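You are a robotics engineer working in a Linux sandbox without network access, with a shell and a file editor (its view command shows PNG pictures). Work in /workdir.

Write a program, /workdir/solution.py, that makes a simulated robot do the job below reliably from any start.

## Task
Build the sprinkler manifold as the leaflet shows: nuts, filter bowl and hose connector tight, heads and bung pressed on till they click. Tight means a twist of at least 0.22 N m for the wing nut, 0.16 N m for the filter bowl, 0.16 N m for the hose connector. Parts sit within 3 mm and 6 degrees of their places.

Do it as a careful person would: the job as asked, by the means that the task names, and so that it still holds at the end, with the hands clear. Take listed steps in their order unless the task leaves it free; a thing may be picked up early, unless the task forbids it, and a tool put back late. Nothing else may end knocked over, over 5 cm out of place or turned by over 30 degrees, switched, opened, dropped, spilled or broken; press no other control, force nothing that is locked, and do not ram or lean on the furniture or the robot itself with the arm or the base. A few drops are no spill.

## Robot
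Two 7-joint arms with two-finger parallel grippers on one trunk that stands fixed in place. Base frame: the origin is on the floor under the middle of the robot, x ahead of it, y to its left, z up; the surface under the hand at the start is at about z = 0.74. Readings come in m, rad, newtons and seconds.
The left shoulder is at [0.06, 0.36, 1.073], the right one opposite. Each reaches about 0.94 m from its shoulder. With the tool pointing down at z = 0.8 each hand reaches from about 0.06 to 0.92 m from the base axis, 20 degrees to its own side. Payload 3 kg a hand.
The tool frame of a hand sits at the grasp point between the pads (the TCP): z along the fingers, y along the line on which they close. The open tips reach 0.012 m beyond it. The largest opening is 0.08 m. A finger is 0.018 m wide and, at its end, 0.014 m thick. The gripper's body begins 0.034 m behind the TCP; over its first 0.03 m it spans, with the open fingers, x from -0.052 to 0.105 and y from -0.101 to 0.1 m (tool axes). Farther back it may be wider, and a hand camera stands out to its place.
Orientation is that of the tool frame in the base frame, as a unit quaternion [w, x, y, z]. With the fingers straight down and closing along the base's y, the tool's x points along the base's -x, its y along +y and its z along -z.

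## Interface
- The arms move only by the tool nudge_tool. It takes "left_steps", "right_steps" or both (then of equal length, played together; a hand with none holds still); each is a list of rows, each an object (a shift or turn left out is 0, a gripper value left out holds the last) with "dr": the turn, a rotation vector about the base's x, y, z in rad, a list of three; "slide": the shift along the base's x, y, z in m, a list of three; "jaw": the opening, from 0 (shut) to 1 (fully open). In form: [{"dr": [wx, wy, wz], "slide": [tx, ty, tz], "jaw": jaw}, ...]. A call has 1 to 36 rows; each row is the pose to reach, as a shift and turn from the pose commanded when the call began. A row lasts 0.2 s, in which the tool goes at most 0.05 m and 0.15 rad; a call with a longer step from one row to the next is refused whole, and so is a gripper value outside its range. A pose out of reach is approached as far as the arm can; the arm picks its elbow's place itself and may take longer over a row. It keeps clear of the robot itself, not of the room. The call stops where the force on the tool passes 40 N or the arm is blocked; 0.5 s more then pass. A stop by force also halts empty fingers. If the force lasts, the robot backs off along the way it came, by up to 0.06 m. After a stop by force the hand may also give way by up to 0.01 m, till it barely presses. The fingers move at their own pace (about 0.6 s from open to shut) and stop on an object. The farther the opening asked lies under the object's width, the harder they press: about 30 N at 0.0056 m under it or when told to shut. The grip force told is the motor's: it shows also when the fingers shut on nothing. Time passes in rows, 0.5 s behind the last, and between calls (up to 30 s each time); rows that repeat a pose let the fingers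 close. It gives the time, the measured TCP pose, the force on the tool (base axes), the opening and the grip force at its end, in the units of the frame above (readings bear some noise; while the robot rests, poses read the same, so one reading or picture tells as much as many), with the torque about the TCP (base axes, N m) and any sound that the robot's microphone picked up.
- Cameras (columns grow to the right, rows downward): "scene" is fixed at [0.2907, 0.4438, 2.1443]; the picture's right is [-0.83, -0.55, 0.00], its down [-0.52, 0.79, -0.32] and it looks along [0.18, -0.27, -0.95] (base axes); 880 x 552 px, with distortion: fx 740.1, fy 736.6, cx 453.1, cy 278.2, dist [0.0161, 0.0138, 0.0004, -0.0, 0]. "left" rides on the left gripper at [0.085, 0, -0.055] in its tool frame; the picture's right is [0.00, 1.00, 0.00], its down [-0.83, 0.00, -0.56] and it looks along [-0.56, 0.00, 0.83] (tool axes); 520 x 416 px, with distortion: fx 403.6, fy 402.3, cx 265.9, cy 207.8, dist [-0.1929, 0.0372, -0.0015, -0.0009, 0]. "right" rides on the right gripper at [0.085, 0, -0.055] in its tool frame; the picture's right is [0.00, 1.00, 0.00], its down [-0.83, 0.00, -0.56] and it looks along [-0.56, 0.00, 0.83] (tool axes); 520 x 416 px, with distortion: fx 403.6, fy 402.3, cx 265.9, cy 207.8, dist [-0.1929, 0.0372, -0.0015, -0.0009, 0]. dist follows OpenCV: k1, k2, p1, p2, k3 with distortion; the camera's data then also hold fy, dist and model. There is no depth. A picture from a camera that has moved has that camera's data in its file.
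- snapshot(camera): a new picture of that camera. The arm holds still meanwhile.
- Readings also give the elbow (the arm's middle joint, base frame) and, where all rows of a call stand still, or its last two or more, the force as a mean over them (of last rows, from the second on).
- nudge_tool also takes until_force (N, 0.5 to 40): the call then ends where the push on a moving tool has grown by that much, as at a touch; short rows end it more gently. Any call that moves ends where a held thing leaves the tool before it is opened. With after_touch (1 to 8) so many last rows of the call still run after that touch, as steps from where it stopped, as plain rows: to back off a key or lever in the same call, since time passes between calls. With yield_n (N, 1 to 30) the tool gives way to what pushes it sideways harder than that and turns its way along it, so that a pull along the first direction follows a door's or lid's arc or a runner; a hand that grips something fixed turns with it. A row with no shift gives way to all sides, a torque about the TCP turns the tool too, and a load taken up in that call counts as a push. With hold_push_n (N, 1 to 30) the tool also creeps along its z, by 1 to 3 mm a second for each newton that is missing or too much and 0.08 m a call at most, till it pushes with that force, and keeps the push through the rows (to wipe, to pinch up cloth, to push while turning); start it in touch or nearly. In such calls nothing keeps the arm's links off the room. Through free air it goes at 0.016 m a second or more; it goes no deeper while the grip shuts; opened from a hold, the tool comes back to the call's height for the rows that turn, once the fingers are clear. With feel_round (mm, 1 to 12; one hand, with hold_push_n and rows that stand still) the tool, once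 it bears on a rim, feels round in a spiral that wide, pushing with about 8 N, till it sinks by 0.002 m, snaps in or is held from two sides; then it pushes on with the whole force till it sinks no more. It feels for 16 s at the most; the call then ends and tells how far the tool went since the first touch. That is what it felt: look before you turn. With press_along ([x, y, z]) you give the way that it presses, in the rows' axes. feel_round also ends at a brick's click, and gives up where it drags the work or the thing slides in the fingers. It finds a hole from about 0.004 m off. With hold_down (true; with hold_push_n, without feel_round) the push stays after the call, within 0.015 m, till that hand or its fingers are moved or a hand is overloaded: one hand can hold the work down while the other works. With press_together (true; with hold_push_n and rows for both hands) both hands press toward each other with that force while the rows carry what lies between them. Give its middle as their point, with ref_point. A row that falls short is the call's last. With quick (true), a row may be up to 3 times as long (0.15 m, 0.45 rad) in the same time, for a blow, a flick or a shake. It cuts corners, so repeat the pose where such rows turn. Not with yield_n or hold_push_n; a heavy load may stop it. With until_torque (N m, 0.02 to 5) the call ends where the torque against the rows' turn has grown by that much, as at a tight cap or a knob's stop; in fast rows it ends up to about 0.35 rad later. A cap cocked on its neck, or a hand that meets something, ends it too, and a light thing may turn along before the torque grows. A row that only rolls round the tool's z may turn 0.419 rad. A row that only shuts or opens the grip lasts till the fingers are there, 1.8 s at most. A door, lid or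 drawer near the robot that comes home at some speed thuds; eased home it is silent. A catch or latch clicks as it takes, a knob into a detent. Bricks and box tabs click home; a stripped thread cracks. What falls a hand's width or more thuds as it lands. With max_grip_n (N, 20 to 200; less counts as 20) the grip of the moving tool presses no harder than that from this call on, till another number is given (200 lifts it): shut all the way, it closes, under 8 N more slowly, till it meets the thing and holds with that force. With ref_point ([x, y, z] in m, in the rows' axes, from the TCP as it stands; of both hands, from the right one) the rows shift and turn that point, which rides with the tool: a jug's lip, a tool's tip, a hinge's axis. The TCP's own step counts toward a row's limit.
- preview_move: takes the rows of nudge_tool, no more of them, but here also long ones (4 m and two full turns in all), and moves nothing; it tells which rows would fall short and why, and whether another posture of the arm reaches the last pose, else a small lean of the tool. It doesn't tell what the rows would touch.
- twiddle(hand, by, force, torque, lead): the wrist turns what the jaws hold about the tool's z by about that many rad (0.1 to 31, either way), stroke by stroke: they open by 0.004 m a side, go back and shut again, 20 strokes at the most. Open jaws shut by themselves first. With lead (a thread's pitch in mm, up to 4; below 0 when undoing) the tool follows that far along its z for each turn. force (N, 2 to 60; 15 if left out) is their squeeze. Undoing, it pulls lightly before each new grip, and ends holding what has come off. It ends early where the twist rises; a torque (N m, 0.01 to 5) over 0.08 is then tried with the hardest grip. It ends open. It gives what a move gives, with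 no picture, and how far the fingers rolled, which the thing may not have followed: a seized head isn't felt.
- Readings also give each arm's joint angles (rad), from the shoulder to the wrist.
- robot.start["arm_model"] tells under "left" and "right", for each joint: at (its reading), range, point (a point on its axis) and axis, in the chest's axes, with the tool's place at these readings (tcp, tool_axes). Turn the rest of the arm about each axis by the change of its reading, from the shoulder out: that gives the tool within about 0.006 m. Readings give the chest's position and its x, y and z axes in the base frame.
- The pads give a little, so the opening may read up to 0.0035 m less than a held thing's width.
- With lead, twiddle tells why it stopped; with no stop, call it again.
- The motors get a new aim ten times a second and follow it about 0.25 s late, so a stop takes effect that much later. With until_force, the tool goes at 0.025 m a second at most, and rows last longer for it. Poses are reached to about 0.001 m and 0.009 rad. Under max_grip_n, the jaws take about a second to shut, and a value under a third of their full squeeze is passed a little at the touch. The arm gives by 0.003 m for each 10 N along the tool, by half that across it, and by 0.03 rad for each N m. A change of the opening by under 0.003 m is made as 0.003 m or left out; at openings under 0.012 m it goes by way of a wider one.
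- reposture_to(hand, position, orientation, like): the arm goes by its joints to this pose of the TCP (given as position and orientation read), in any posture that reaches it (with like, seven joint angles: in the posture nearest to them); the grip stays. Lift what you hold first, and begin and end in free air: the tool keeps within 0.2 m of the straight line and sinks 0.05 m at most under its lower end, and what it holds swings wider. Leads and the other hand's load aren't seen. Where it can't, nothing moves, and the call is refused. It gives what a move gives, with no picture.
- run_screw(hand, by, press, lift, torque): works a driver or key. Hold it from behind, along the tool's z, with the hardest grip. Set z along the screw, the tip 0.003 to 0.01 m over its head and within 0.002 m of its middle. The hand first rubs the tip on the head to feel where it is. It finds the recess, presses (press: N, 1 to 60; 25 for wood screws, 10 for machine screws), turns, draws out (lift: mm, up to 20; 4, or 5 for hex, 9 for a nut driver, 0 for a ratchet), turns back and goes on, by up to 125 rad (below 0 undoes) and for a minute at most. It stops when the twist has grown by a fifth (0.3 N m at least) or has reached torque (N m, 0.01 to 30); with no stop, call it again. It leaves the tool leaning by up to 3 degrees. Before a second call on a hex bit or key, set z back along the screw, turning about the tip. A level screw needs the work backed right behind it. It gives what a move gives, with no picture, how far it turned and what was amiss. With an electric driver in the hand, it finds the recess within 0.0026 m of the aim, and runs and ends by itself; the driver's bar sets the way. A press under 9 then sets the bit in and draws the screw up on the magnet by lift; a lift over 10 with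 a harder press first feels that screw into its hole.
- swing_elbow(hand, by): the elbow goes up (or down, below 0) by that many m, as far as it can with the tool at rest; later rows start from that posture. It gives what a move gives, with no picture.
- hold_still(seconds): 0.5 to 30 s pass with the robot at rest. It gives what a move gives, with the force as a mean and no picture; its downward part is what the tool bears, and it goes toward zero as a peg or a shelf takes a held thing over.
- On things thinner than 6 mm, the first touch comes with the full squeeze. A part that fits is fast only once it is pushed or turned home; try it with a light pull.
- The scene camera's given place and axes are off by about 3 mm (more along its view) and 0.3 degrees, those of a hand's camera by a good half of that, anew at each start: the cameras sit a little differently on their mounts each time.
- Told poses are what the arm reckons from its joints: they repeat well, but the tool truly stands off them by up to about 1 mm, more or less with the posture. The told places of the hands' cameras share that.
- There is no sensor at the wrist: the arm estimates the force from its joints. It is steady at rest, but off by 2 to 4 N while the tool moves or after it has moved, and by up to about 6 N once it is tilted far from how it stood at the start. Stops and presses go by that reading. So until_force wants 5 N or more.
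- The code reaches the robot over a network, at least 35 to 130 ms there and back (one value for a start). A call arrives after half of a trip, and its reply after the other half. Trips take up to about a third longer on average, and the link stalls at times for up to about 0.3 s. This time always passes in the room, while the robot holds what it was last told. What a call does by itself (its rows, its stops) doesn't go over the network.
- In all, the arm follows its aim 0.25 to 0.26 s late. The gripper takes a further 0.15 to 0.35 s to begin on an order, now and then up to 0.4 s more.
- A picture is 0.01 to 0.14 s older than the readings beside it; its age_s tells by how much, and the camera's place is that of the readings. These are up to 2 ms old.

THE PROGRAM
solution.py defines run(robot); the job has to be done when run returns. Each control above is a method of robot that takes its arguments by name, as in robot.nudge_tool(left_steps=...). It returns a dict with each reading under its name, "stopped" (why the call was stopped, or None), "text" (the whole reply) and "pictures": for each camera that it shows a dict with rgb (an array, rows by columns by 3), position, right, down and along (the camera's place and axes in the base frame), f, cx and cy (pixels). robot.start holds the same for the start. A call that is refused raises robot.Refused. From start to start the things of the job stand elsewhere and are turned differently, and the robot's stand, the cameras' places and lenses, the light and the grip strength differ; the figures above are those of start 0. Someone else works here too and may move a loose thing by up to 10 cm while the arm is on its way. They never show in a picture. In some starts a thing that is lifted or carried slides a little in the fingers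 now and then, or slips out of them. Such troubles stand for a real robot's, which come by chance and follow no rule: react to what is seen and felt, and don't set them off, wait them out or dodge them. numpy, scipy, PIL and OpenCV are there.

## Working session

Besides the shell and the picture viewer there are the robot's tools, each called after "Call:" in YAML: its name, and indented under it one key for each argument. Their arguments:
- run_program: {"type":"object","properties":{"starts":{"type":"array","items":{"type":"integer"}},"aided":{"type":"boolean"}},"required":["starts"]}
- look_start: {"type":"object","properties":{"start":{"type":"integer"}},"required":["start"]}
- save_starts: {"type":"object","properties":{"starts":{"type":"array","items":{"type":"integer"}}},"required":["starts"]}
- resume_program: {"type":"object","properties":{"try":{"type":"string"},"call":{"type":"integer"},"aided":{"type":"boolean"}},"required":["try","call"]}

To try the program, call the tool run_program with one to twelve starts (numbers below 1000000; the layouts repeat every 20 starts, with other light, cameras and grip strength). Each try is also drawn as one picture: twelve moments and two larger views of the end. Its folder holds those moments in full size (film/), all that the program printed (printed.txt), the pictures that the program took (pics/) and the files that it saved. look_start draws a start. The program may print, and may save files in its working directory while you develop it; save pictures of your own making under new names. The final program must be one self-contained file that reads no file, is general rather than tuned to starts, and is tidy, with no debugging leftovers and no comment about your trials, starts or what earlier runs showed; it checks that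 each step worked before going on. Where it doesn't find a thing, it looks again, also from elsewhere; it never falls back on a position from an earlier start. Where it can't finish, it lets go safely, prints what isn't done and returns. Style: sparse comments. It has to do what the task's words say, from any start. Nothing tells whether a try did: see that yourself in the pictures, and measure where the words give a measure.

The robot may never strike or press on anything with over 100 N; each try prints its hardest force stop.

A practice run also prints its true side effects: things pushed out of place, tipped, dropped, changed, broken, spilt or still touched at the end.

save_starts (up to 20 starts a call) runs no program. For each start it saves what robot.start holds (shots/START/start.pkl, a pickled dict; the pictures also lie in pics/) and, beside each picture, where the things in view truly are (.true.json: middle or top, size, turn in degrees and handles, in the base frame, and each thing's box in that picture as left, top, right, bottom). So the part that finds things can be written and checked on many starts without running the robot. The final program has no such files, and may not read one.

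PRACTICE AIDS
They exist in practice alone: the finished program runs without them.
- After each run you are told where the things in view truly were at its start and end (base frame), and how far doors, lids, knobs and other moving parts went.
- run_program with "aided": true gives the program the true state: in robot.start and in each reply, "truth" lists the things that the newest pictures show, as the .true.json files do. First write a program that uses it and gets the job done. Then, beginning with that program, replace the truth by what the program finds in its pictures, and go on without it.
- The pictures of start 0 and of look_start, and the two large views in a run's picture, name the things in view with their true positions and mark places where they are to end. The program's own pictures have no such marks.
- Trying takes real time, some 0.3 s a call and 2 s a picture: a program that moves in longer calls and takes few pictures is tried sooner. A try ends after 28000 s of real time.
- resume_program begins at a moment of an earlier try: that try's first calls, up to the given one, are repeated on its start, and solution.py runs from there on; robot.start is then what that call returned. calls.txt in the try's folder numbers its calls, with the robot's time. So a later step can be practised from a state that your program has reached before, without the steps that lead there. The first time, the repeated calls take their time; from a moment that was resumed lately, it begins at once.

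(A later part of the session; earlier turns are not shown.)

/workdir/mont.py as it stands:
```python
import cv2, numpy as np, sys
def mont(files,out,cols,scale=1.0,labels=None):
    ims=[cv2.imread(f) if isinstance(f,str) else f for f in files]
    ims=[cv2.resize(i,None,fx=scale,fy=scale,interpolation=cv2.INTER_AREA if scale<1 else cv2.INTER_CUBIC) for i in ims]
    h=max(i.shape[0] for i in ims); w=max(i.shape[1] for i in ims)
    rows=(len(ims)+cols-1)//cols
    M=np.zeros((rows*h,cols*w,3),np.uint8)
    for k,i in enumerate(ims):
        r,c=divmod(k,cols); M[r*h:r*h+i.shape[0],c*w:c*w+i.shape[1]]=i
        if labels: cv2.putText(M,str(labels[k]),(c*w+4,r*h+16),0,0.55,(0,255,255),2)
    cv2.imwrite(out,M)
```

View /workdir/v/sc0.png

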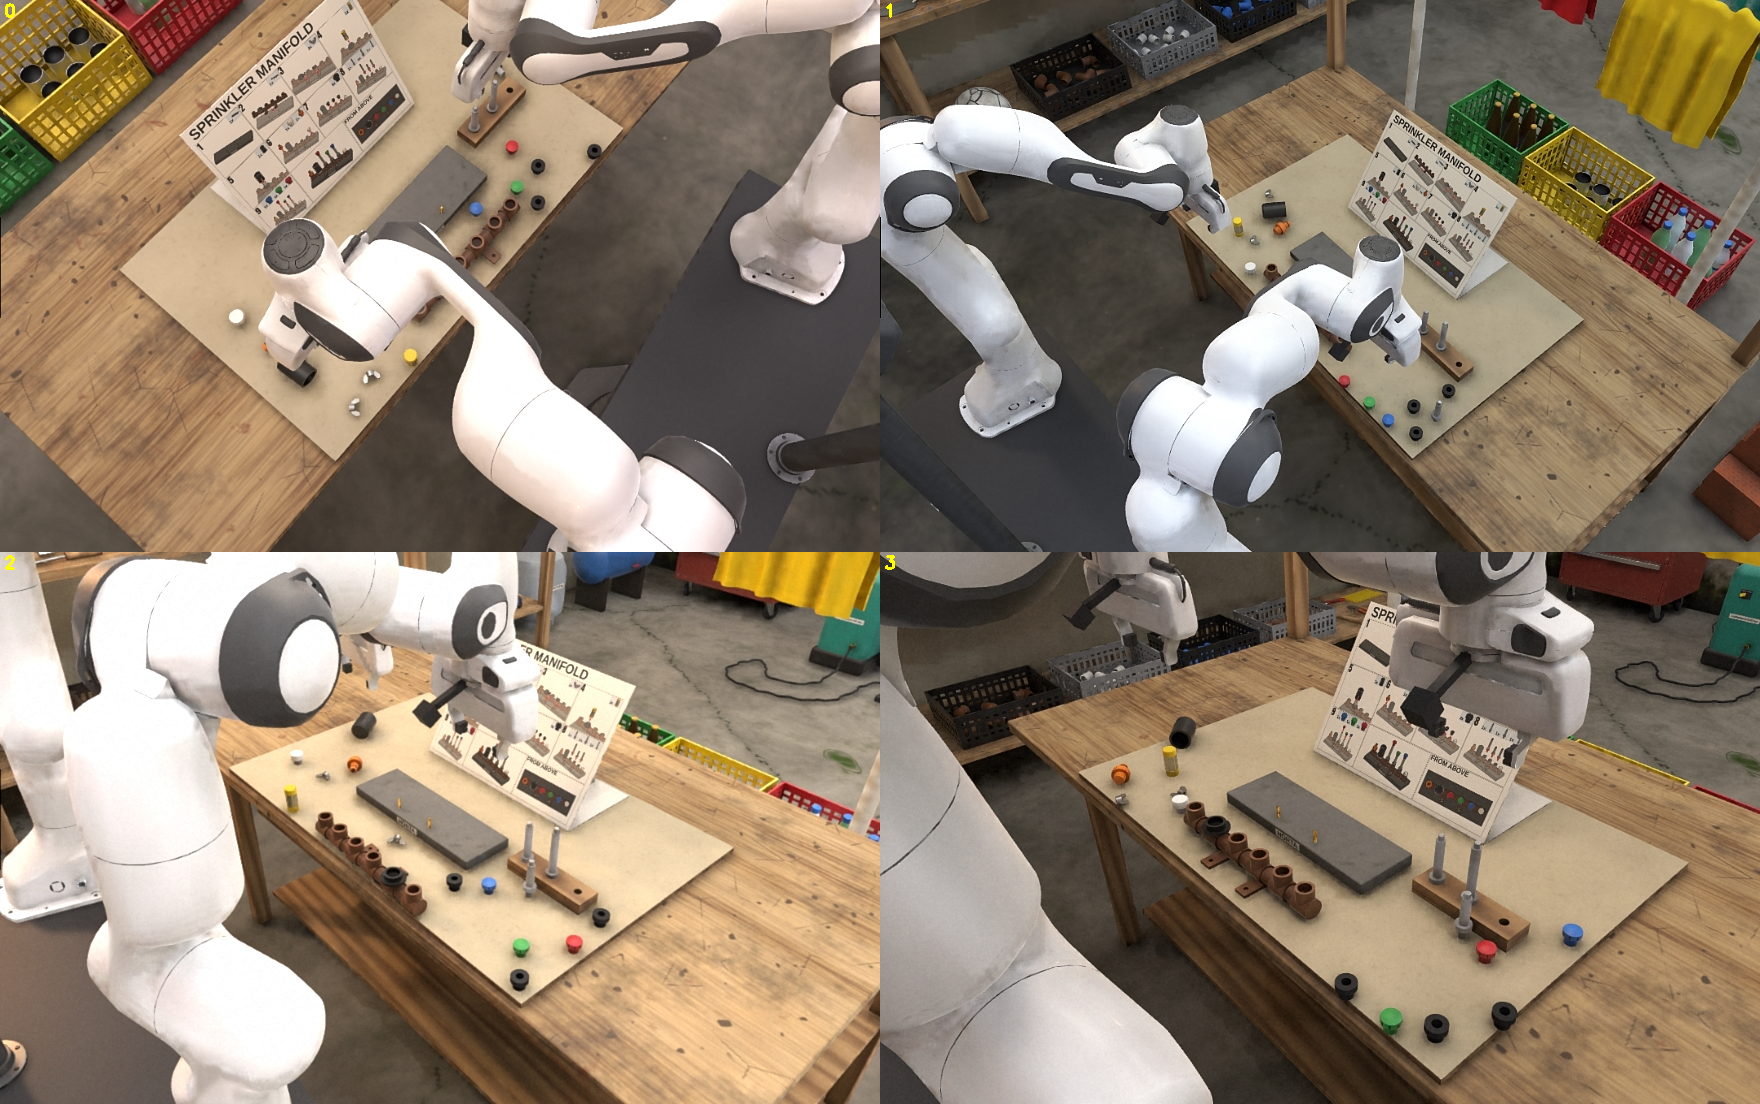

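View /workdir/v/sc4.png

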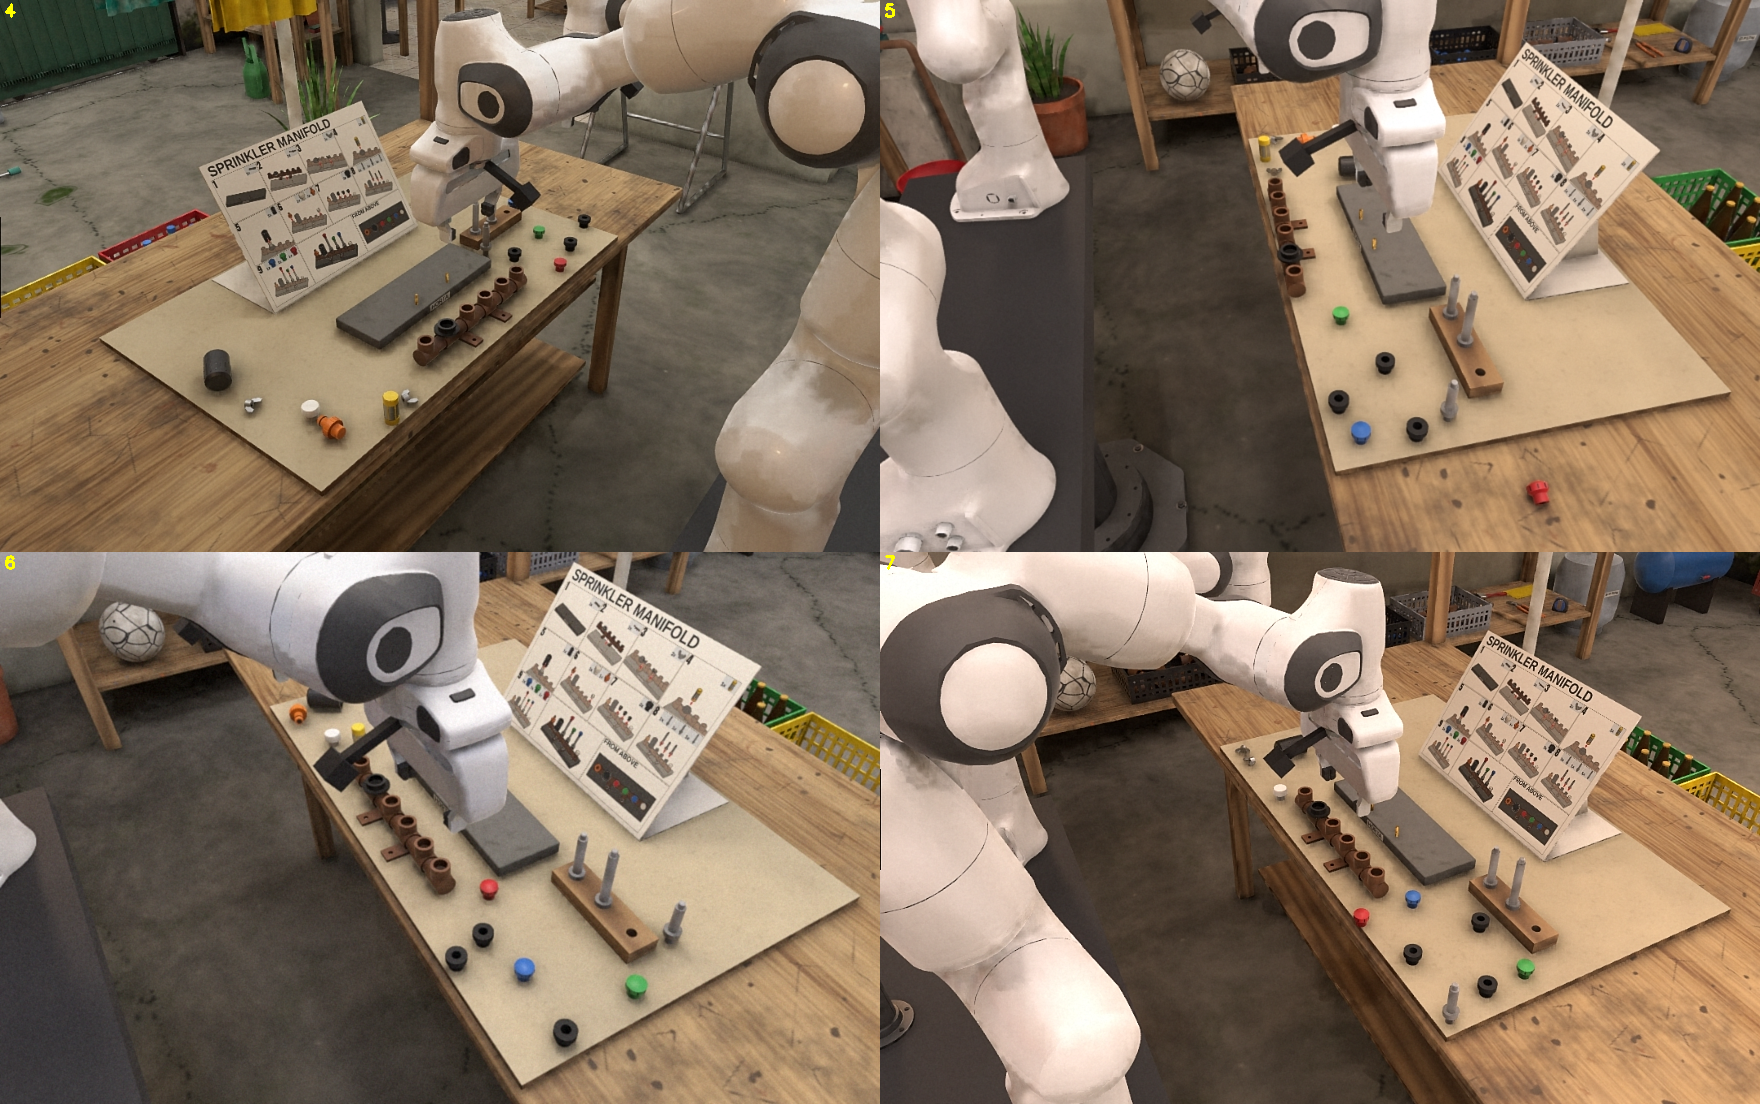

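View /workdir/v/sc8.png

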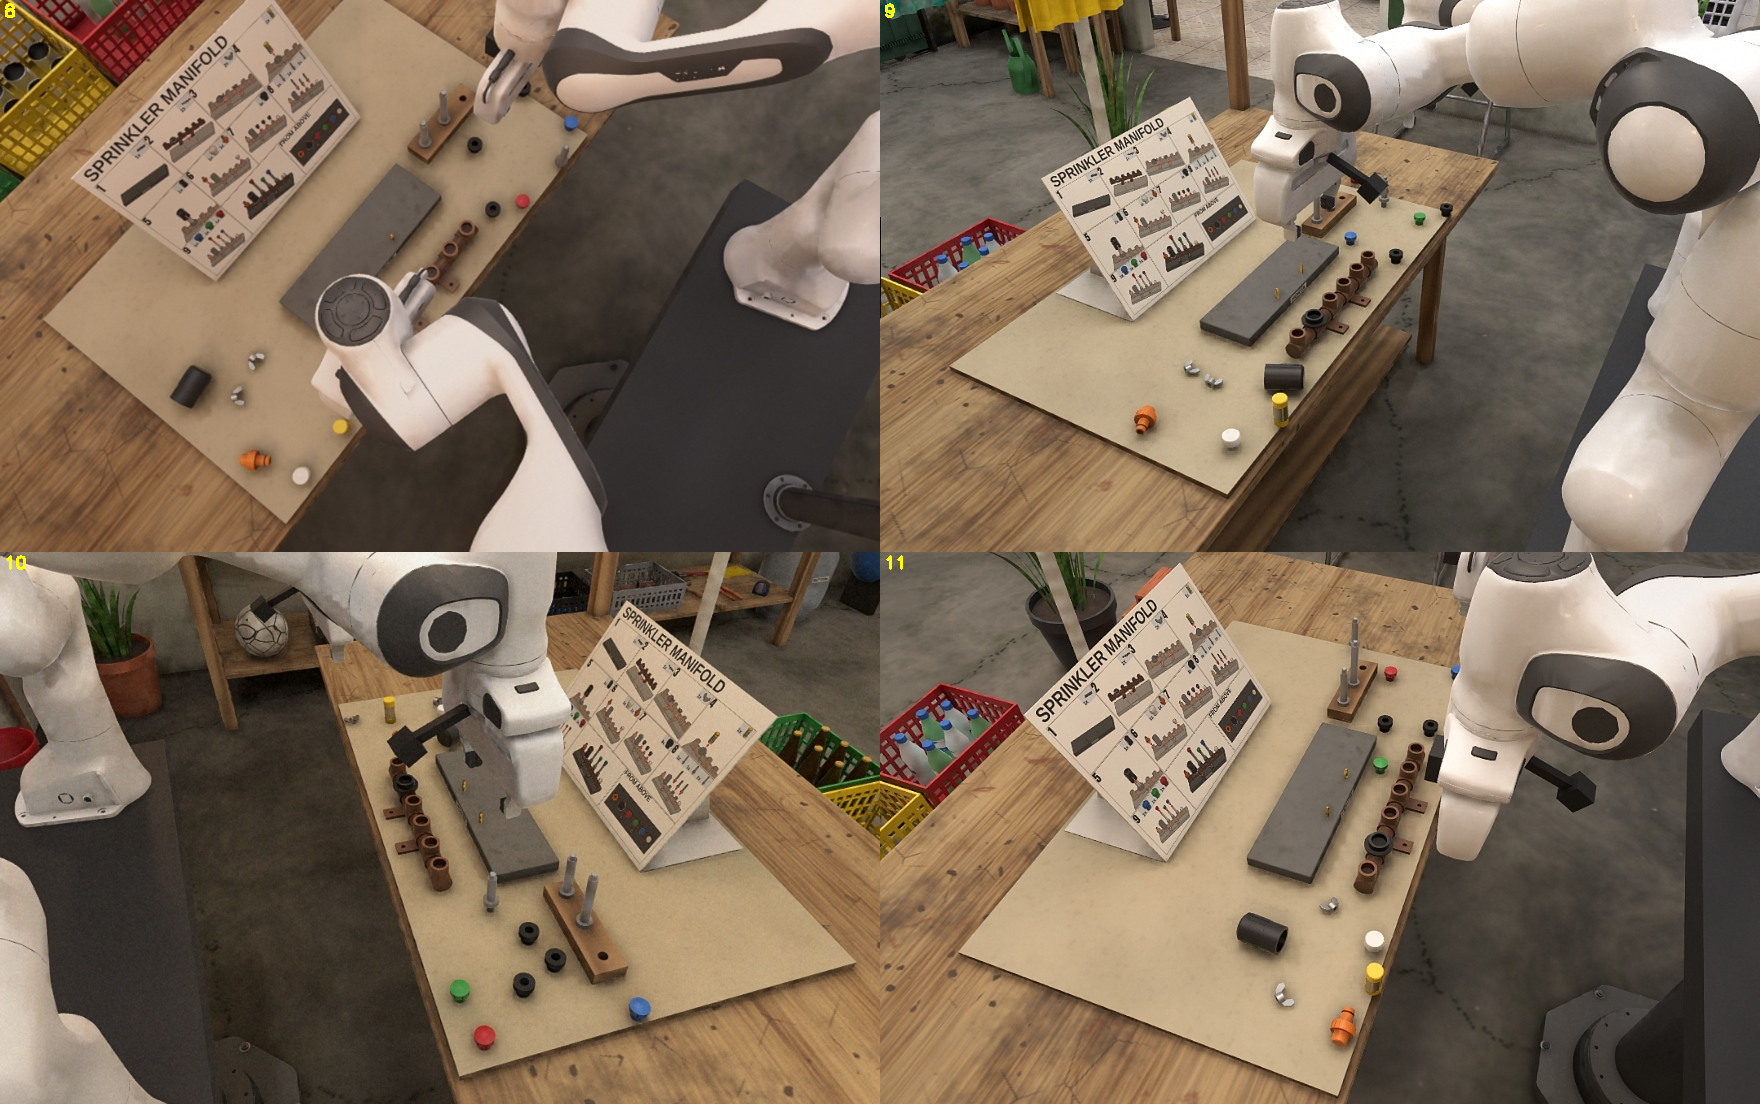

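Call:
look_start:
  start: 3

```text
t: 0.0
left_position: [0.5019, 0.1617, 1.0691]
left_orientation: [0.0, 0.0, 1.0, 0.0]
left_force: [0.0, 0.0, 0.0]
left_ft_torque: [0.0, 0.0, 0.0]
left_opening: 0.0799
left_gripper_force: 0.1
left_joint angles: [0.319, -0.185, 0.098, 2.285, 0.021, 1.042, 0.405]
left_elbow: [0.0791, 0.3449, 1.3991]
right_position: [0.5378, -0.352, 1.0932]
right_orientation: [0.0, 0.0, 1.0, 0.0]
right_force: [0.0, 0.0, 0.0]
right_ft_torque: [0.0, 0.0, 0.0]
right_opening: 0.0799
right_gripper_force: 0.0
right_joint angles: [0.024, -0.225, -0.007, 2.262, -0.002, 1.105, 0.017]
right_elbow: [0.07, -0.3598, 1.3991]
chest position: [-0.0002, 0.0001, 1.0729]
chest axes: [[1.0, 0.0, 0.0], [0.0, 1.0, 0.0], [0.0, 0.0, 1.0]]
pictures: runs/002_start3/pics/000_scene.png, runs/002_start3/pics/000_right.png, runs/002_start3/pics/000_left.png
```

```bash
cd /workdir
cat > lib0.py <<'E'
import numpy as np, cv2, pickle, time
from scipy.spatial.transform import Rotation as Rot, Slerp
def qR(q): return Rot.from_quat([q[1],q[2],q[3],q[0]]).as_matrix()
def rv(v): return Rot.from_rotvec(v).as_matrix()
DOWN=np.diag([-1.,1,-1])
def ori(yaw=0,pitch=0,roll=0):
    return rv([0,0,np.radians(yaw)])@rv([np.radians(roll),0,0])@rv([0,-np.radians(pitch),0])@DOWN
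class Arm:
    def __init__(s,robot,side):
        s.r=robot; s.side=side; s.last=robot.start
        s.p=np.array(robot.start[side+'_position']); s.R=qR(robot.start[side+'_orientation'])
    def go(s,p=None,R=None,jaw=None,v=0.045,w=0.14,**kw):
        p=s.p if p is None else np.array(p,float); R=s.R if R is None else R
        d=p-s.p; a=Rot.from_matrix(R@s.R.T).as_rotvec()
        n=int(max(1,np.ceil(np.linalg.norm(d)/v),np.ceil(np.linalg.norm(a)/w)))
        k=0
        while k<n:
            m=min(36,n-k)
            rows=[dict(slide=(d*i/n).tolist(),dr=(a*i/n).tolist()) for i in range(1,m+1)]
            if jaw is not None:
                for r in rows: r['jaw']=jaw
            o=s.r.nudge_tool(**{s.side+'_steps':rows},**kw); k+=m
            if o['stopped']: break
        s.last=o
        s.p=p; s.R=R
        pm=np.array(o[s.side+'_position'])
        if o['stopped'] or np.linalg.norm(pm-p)>0.003:
            print('!!',o['text']); s.p=pm; s.R=qR(o[s.side+'_orientation'])
        return o
    def snap(s): return s.r.snapshot(camera=s.side)
    def look(s,t,dist,yaw=0,pitch=34):
        R=ori(yaw,pitch-34.0)
        al=R@np.array([-0.56,0,0.83]); c=np.array(t)-al*dist
        s.go(c-R@np.array([0.085,0,-0.055]),R)
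        return s.snap()
def find(T,n): return [t for t in T if n in t['name']]
E
cat > e1.py <<'E'
def run(robot):
    L=Arm(robot,'left'); R=Arm(robot,'right')
    print(robot.start['truth'])
    o=R.go(R.p+[0,-0.1,0]); print(o.keys(), o['pictures'].keys()); print(o['text'])
    o=robot.snapshot(camera='scene'); print(o['text']); print(o['truth'])
    for y in [0.02]:
        L.look([0.84,y,0.86],0.40,-6,55)
    for z in (0.92,0.86,0.80):
      for y in [0.1,0.0,-0.1]:
        L.look([0.80+(z-0.76)*0.5,y-0.02,z],0.22,-6,55)
    L.go([0.6,0.2,1.05],ori())
    L.look([0.5,0.0,0.77],0.3,0,10)
    L.look([0.5,0.1,0.77],0.17,0,30)
    L.look([0.5,0.0,0.77],0.17,0,30)
    L.look([0.5,-0.1,0.77],0.17,0,30)
    L.look([0.64,0.0,0.77],0.17,0,40)
    L.look([0.57,0.24,0.76],0.16,0,34)
    L.look([0.53,0.36,0.76],0.16,0,34)
    L.look([0.48,0.30,0.76],0.16,0,34)
    L.look([0.60,0.32,0.78],0.19,0,34)
    L.look([0.70,0.40,0.77],0.19,0,34)
    L.go([0.5,0.3,1.05],ori())
    R.look([0.43,-0.32,0.77],0.16,0,34)
    R.look([0.61,-0.35,0.79],0.22,0,34)
    R.go([0.5,-0.1,1.05],ori())
    R.go([0.5,-0.1,1.1],ori(90,60))
    L.go([0.5,0.2,1.05],ori(0,0))
    R.snap()
E
cat lib0.py e1.py > solution.py
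```

```text
(no output)
```

Call:
run_program:
  starts: [3]
  aided: true

```text
start 3: the program ran to its end; ended at 52 s after 52 calls; force stops 0; side effects: none; picture: runs/003_start3/film.png
truly, at the start (base frame, m): manifold pipe middle [0.5, 0.001, 0.775], turned -95.0 degrees; rubber grommet middle [0.45, -0.403, 0.763], turned -4.0 degrees; long riser middle [0.655, -0.308, 0.818], turned -95.0 degrees; rubber grommet middle [0.427, -0.283, 0.763], turned -141.0 degrees; short riser middle [0.609, -0.33, 0.792], turned -18.0 degrees; rubber grommet middle [0.519, -0.45, 0.763], turned -9.0 degrees; medium riser middle [0.661, -0.249, 0.808], turned -95.0 degrees; filter screen middle [0.604, 0.317, 0.779], turned 92.0 degrees; wing nut middle [0.568, 0.244, 0.759], turned -169.0 degrees; wing nut middle [0.484, 0.299, 0.759], turned 69.0 degrees; red sprinkler head middle [0.595, -0.376, 0.765], turned 173.0 degrees; green sprinkler head middle [0.423, -0.357, 0.765], turned -102.0 degrees; blue sprinkler head middle [0.701, -0.443, 0.765], turned -123.0 degrees; filter bowl middle [0.698, 0.404, 0.773], turned -138.0 degrees; hose connector middle [0.527, 0.364, 0.768], turned 47.0 degrees; flushing bung middle [0.538, 0.202, 0.765], turned -119.0 degrees
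truly, at the end (base frame, m): manifold pipe middle [0.5, 0.001, 0.775], turned -95.0 degrees; rubber grommet middle [0.45, -0.403, 0.763], turned -4.0 degrees; long riser middle [0.655, -0.308, 0.818], turned -95.0 degrees; rubber grommet middle [0.427, -0.283, 0.763], turned -141.0 degrees; short riser middle [0.609, -0.33, 0.792], turned -18.0 degrees; rubber grommet middle [0.519, -0.45, 0.763], turned -9.0 degrees; medium riser middle [0.661, -0.249, 0.808], turned -95.0 degrees; filter screen middle [0.604, 0.317, 0.779], turned 92.0 degrees; wing nut middle [0.568, 0.244, 0.759], turned -169.0 degrees; wing nut middle [0.484, 0.299, 0.759], turned 69.0 degrees; red sprinkler head middle [0.595, -0.376, 0.765], turned 173.0 degrees; green sprinkler head middle [0.423, -0.357, 0.765], turned -102.0 degrees; blue sprinkler head middle [0.701, -0.443, 0.765], turned -123.0 degrees; filter bowl middle [0.698, 0.404, 0.773], turned -138.0 degrees; hose connector middle [0.527, 0.364, 0.768], turned 47.0 degrees; flushing bung middle [0.538, 0.202, 0.765], turned -119.0 degrees
 [0.519, -0.45, 0.763], 'size': [0.029, 0.029, 0.023], 'yaw': -9.0, 'tilt': 0, 'foot_top_z': [0.752, 0.775]}, {'name': 'medium riser', 'centre': [0.661, -0.249, 0.808], 'size': [0.024, 0.024, 0.1], 'yaw': -95.0, 'tilt': 0, 'foot_top_z': [0.758, 0.858]}, {'name': 'filter screen', 'centre': [0.604, 0.317, 0.779], 'size': [0.024, 0.024, 0.054], 'yaw': 92.0, 'tilt': 0, 'foot_top_z': [0.752, 0.806]}, {'name': 'wing nut', 'centre': [0.568, 0.244, 0.759], 'size': [0.034, 0.015, 0.019], 'yaw': -169.0, 'tilt': 90, 'foot_top_z': [0.752, 0.767]}, {'name': 'wing nut', 'centre': [0.484, 0.299, 0.759], 'size': [0.034, 0.015, 0.019], 'yaw': 69.0, 'tilt': 90, 'foot_top_z': [0.752, 0.767]}, {'name': 'red sprinkler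 head', 'centre': [0.595, -0.376, 0.765], 'size': [0.026, 0.026, 0.026], 'yaw': 173.0, 'tilt': 0, 'foot_top_z': [0.752, 0.778]}, {'name': 'green sprinkler head', 'centre': [0.423, -0.357, 0.765], 'size': [0.026, 0.026, 0.026], 'yaw': -102.0, 'tilt': 0, 'foot_top_z': [0.752, 0.778]}, {'name': 'blue sprinkler head', 'centre': [0.701, -0.443, 0.765], 'size': [0.026, 0.026, 0.026], 'yaw': -123.0, 'tilt': 0, 'foot_top_z': [0.752, 0.778]}, {'name': 'filter bowl', 'centre': [0.698, 0.404, 0.773], 'size': [0.043, 0.043, 0.064], 'yaw': -138.0, 'tilt': 90, 'foot_top_z': [0.752, 0.795]}, {'name': 'hose connector', 'centre': [0.527, 0.364, 0.768], 'size': [0.032, 0.032, 0.048], 'yaw': 47.0, 'tilt': 90, 'foot_top_z': [0.752, 0.784]}, {'name': 'flushing bung', 'centre': [0.538, 0.202, 0.765], 'size': [0.029, 0.029, 0.026], 'yaw': -119.0, 'tilt': 0, 'foot_top_z': [0.752, 0.778]}]
!! t: 7.3
left_position: [0.7984, -0.0802, 1.0249]
left_orientation: [0.181, 0.051, 0.982, -0.009]
left_force: [-1.4, 0.1, 0.8]
left_ft_torque: [0.18, -0.12, -0.1]
left_opening: 0.0799
left_gripper_force: 0.1
left_joint angles: [0.548, 1.161, 0.08, 0.45, -0.251, 1.21, 0.517]
left_elbow: [0.3321, 0.1859, 1.1241]
left hand out of reach, approached as far as the arm can: row 3 (row 3: the arm is stretched; short by 0.031 m and 0.0 rad)
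right_position: [0.5379, -0.4518, 1.0933]
right_orientation: [0.0, 0.0, 1.0, 0.0]
right_force: [-0.5, 1.5, 0.6]
right_ft_torque: [-0.12, 0.05, -0.05]
right_opening: 0.0799
right_gripper_force: 0.1
right_joint angles: [-0.059, -0.201, -0.124, 2.234, -0.028, 1.107, -0.169]
right_elbow: [0.0771, -0.371, 1.399]
left joints allow a turn about the tool's z of: [4.189, -1.571]
chest position: [-0.0002, 0.0001, 1.0729]
chest axes: [[1.0, 0.0, 0.0], [0.0, 1.0, 0.0], [0.0, 0.0, 1.0]]
```

```bash
cd /workdir; ls runs/003_start3 runs/003_start3/pics runs/003_start3/film; head -20 runs/003_start3/calls.txt | cut -c1-250; cut -c1-400 runs/003_start3/printed.txt | head -50
```

```text
runs/003_start3:
calls.txt
film
film.png
pics
printed.txt
solution.py

runs/003_start3/film:
00_0s.png
01_1s.png
02_7s.png
03_15s.png
04_21s.png
05_27s.png
06_27s.png
07_34s.png
08_39s.png
09_45s.png
10_50s.png
11_52s.png

runs/003_start3/pics:
000_left.json
000_left.png
000_right.json
000_right.png
000_scene.json
000_scene.png
002_scene.json
002_scene.png
004_left.json
004_left.png
006_left.json
006_left.png
008_left.json
008_left.png
011_left.json
011_left.png
013_left.json
013_left.png
015_left.json
015_left.png
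017_left.json
017_left.png
020_left.json
020_left.png
022_left.json
022_left.png
024_left.json
024_left.png
028_left.json
028_left.png
030_left.json
030_left.png
033_left.json
033_left.png
035_left.json
035_left.png
037_left.json
037_left.png
040_left.json
040_left.png
042_left.json
042_left.png
044_left.json
044_left.png
046_left.json
046_left.png
048_left.json
048_left.png
052_right.json
052_right.png
055_right.json
055_right.png
060_right.json
060_right.png
1 1.2 s nudge_tool
2 1.3 s snapshot
3 2.7 s nudge_tool
4 2.8 s snapshot
5 4.4 s nudge_tool
6 4.5 s snapshot
7 5.7 s nudge_tool
8 5.8 s snapshot
9 7.3 s nudge_tool
10 7.4 s snapshot
11 9.4 s nudge_tool
12 9.5 s snapshot
13 10.7 s nudge_tool
14 10.8 s snapshot
15 12.2 s nudge_tool
16 12.3 s snapshot
17 14.7 s nudge_tool
18 14.8 s snapshot
19 16.8 s nudge_tool
20 16.9 s snapshot
[{'name': 'manifold pipe', 'centre': [0.5, 0.001, 0.775], 'size': [0.312, 0.071, 0.046], 'yaw': -95.0, 'tilt': 0, 'foot_top_z': [0.752, 0.798]}, {'name': 'rubber grommet', 'centre': [0.45, -0.403, 0.763], 'size': [0.029, 0.029, 0.023], 'yaw': -4.0, 'tilt': 0, 'foot_top_z': [0.752, 0.775]}, {'name': 'long riser', 'centre': [0.655, -0.308, 0.818], 'size': [0.024, 0.024, 0.12], 'yaw': -95.0, 'tilt': 
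dict_keys(['stopped', 'text', 't', 'left_position', 'left_orientation', 'left_force', 'left_ft_torque', 'left_opening', 'left_gripper_force', 'left_joint angles', 'left_elbow', 'right_position', 'right_orientation', 'right_force', 'right_ft_torque', 'right_opening', 'right_gripper_force', 'right_joint angles', 'right_elbow', "right joints allow a turn about the tool's z of", 'chest position', 'che
t: 1.2
left_position: [0.5019, 0.1618, 1.0691]
left_orientation: [0.0, 0.0, 1.0, 0.0]
left_force: [0.2, 0.8, -1.3]
left_ft_torque: [0.04, -0.01, -0.04]
left_opening: 0.0799
left_gripper_force: 0.0
left_joint angles: [0.319, -0.185, 0.098, 2.285, 0.021, 1.042, 0.405]
left_elbow: [0.0791, 0.3449, 1.3991]
right_position: [0.538, -0.4516, 1.0934]
right_orientation: [0.0, -0.001, 1.0, 0.001]
right_force: [-1.1, 1.8, 0.2]
right_ft_torque: [-0.19, 0.04, -0.09]
right_opening: 0.0799
right_gripper_force: 0.0
right_joint angles: [-0.058, -0.201, -0.126, 2.234, -0.026, 1.107, -0.171]
right_elbow: [0.077, -0.371, 1.3992]
right joints allow a turn about the tool's z of: [2.269, -3.491]
chest position: [-0.0002, 0.0002, 1.0729]
chest axes: [[1.0, 0.0, -0.0001], [0.0, 1.0, -0.0001], [0.0001, 0.0001, 1.0]]
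taken
[{'name': 'manifold pipe', 'centre': [0.5, 0.001, 0.775], 'size': [0.312, 0.071, 0.046], 'yaw': -95.0, 'tilt': 0, 'foot_top_z': [0.752, 0.798]}, {'name': 'rubber grommet', 'centre': [0.45, -0.403, 0.763], 'size': [0.029, 0.029, 0.023], 'yaw': -4.0, 'tilt': 0, 'foot_top_z': [0.752, 0.775]}, {'name': 'long riser', 'centre': [0.655, -0.308, 0.818], 'size': [0.024, 0.024, 0.12], 'yaw': -95.0, 'tilt': 
!! t: 7.3
left_position: [0.7984, -0.0802, 1.0249]
left_orientation: [0.181, 0.051, 0.982, -0.009]
left_force: [-1.4, 0.1, 0.8]
left_ft_torque: [0.18, -0.12, -0.1]
left_opening: 0.0799
left_gripper_force: 0.1
left_joint angles: [0.548, 1.161, 0.08, 0.45, -0.251, 1.21, 0.517]
left_elbow: [0.3321, 0.1859, 1.1241]
left hand out of reach, approached as far as the arm can: row 3 (row 3: the arm is stretched; short by 0.031 m and 0.0 rad)
right_position: [0.5379, -0.4518, 1.0933]
right_orientation: [0.0, 0.0, 1.0, 0.0]
right_force: [-0.5, 1.5, 0.6]
right_ft_torque: [-0.12, 0.05, -0.05]
right_opening: 0.0799
right_gripper_force: 0.1
right_joint angles: [-0.059, -0.201, -0.124, 2.234, -0.028, 1.107, -0.169]
right_elbow: [0.0771, -0.371, 1.399]
left joints allow a turn about the tool's z of: [4.189, -1.571]
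chest position: [-0.0002, 0.0001, 1.0729]
chest axes: [[1.0, 0.0, 0.0], [0.0, 1.0, 0.0], [0.0, 0.0, 1.0]]
```

View /workdir/runs/003_start3/film.png

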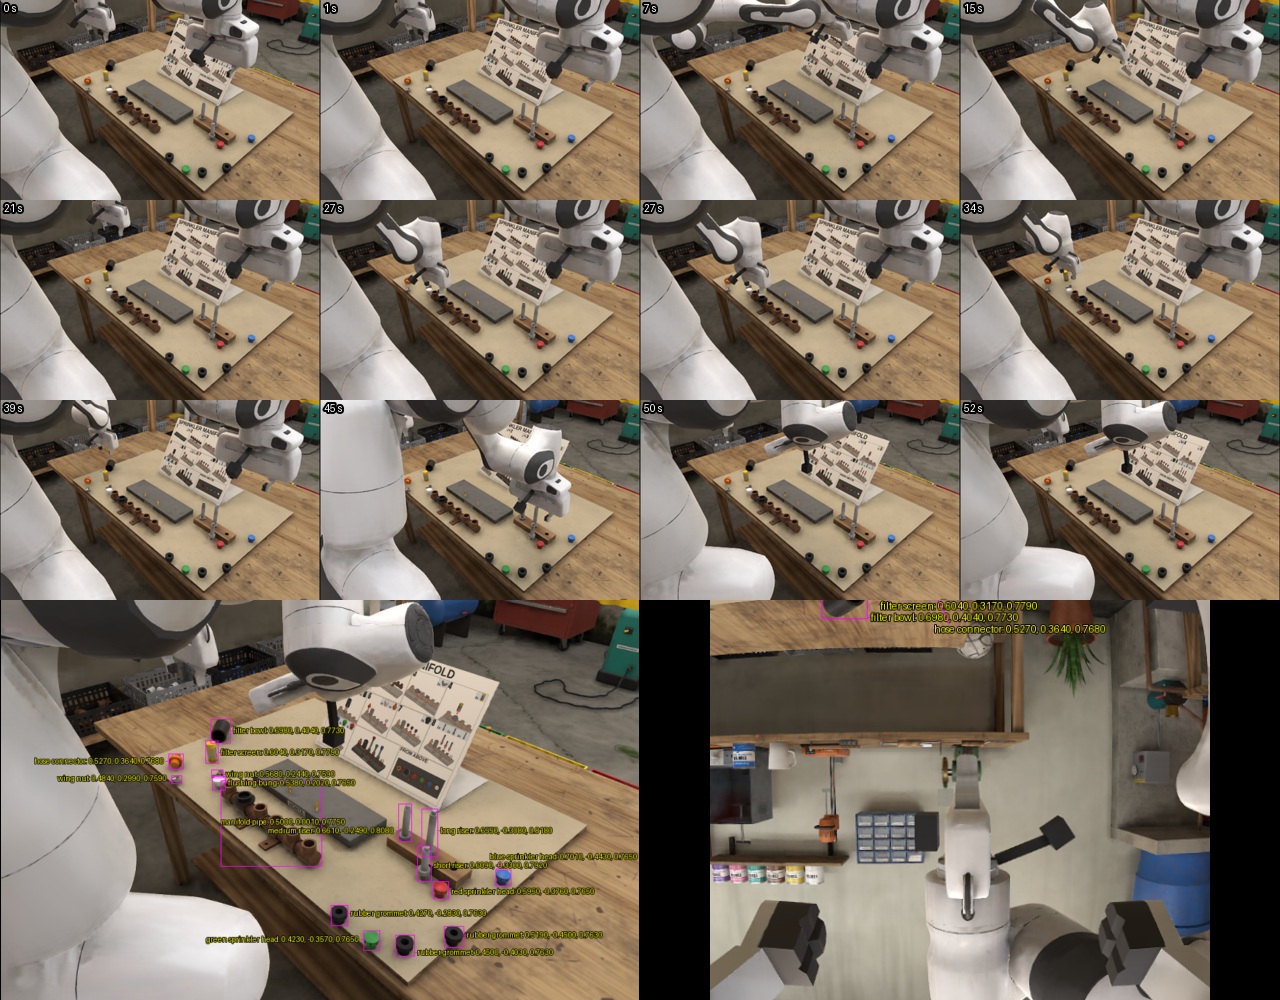

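```bash
cd /workdir; python3 -c "
from mont import *
import glob
f=sorted(glob.glob('runs/003_start3/pics/*_left.png'))[1:]
ims=[cv2.imread(x)[::-1,::-1].copy() for x in f]
mont(ims[1:10],'v/a.png',3,1.25)
mont(ims[10:]+[cv2.imread(x)[::-1,::-1].copy() for x in sorted(glob.glob('runs/003_start3/pics/*_right.png'))[1:3]],'v/b.png',4,1.0)
"
```

```text
(no output)
```

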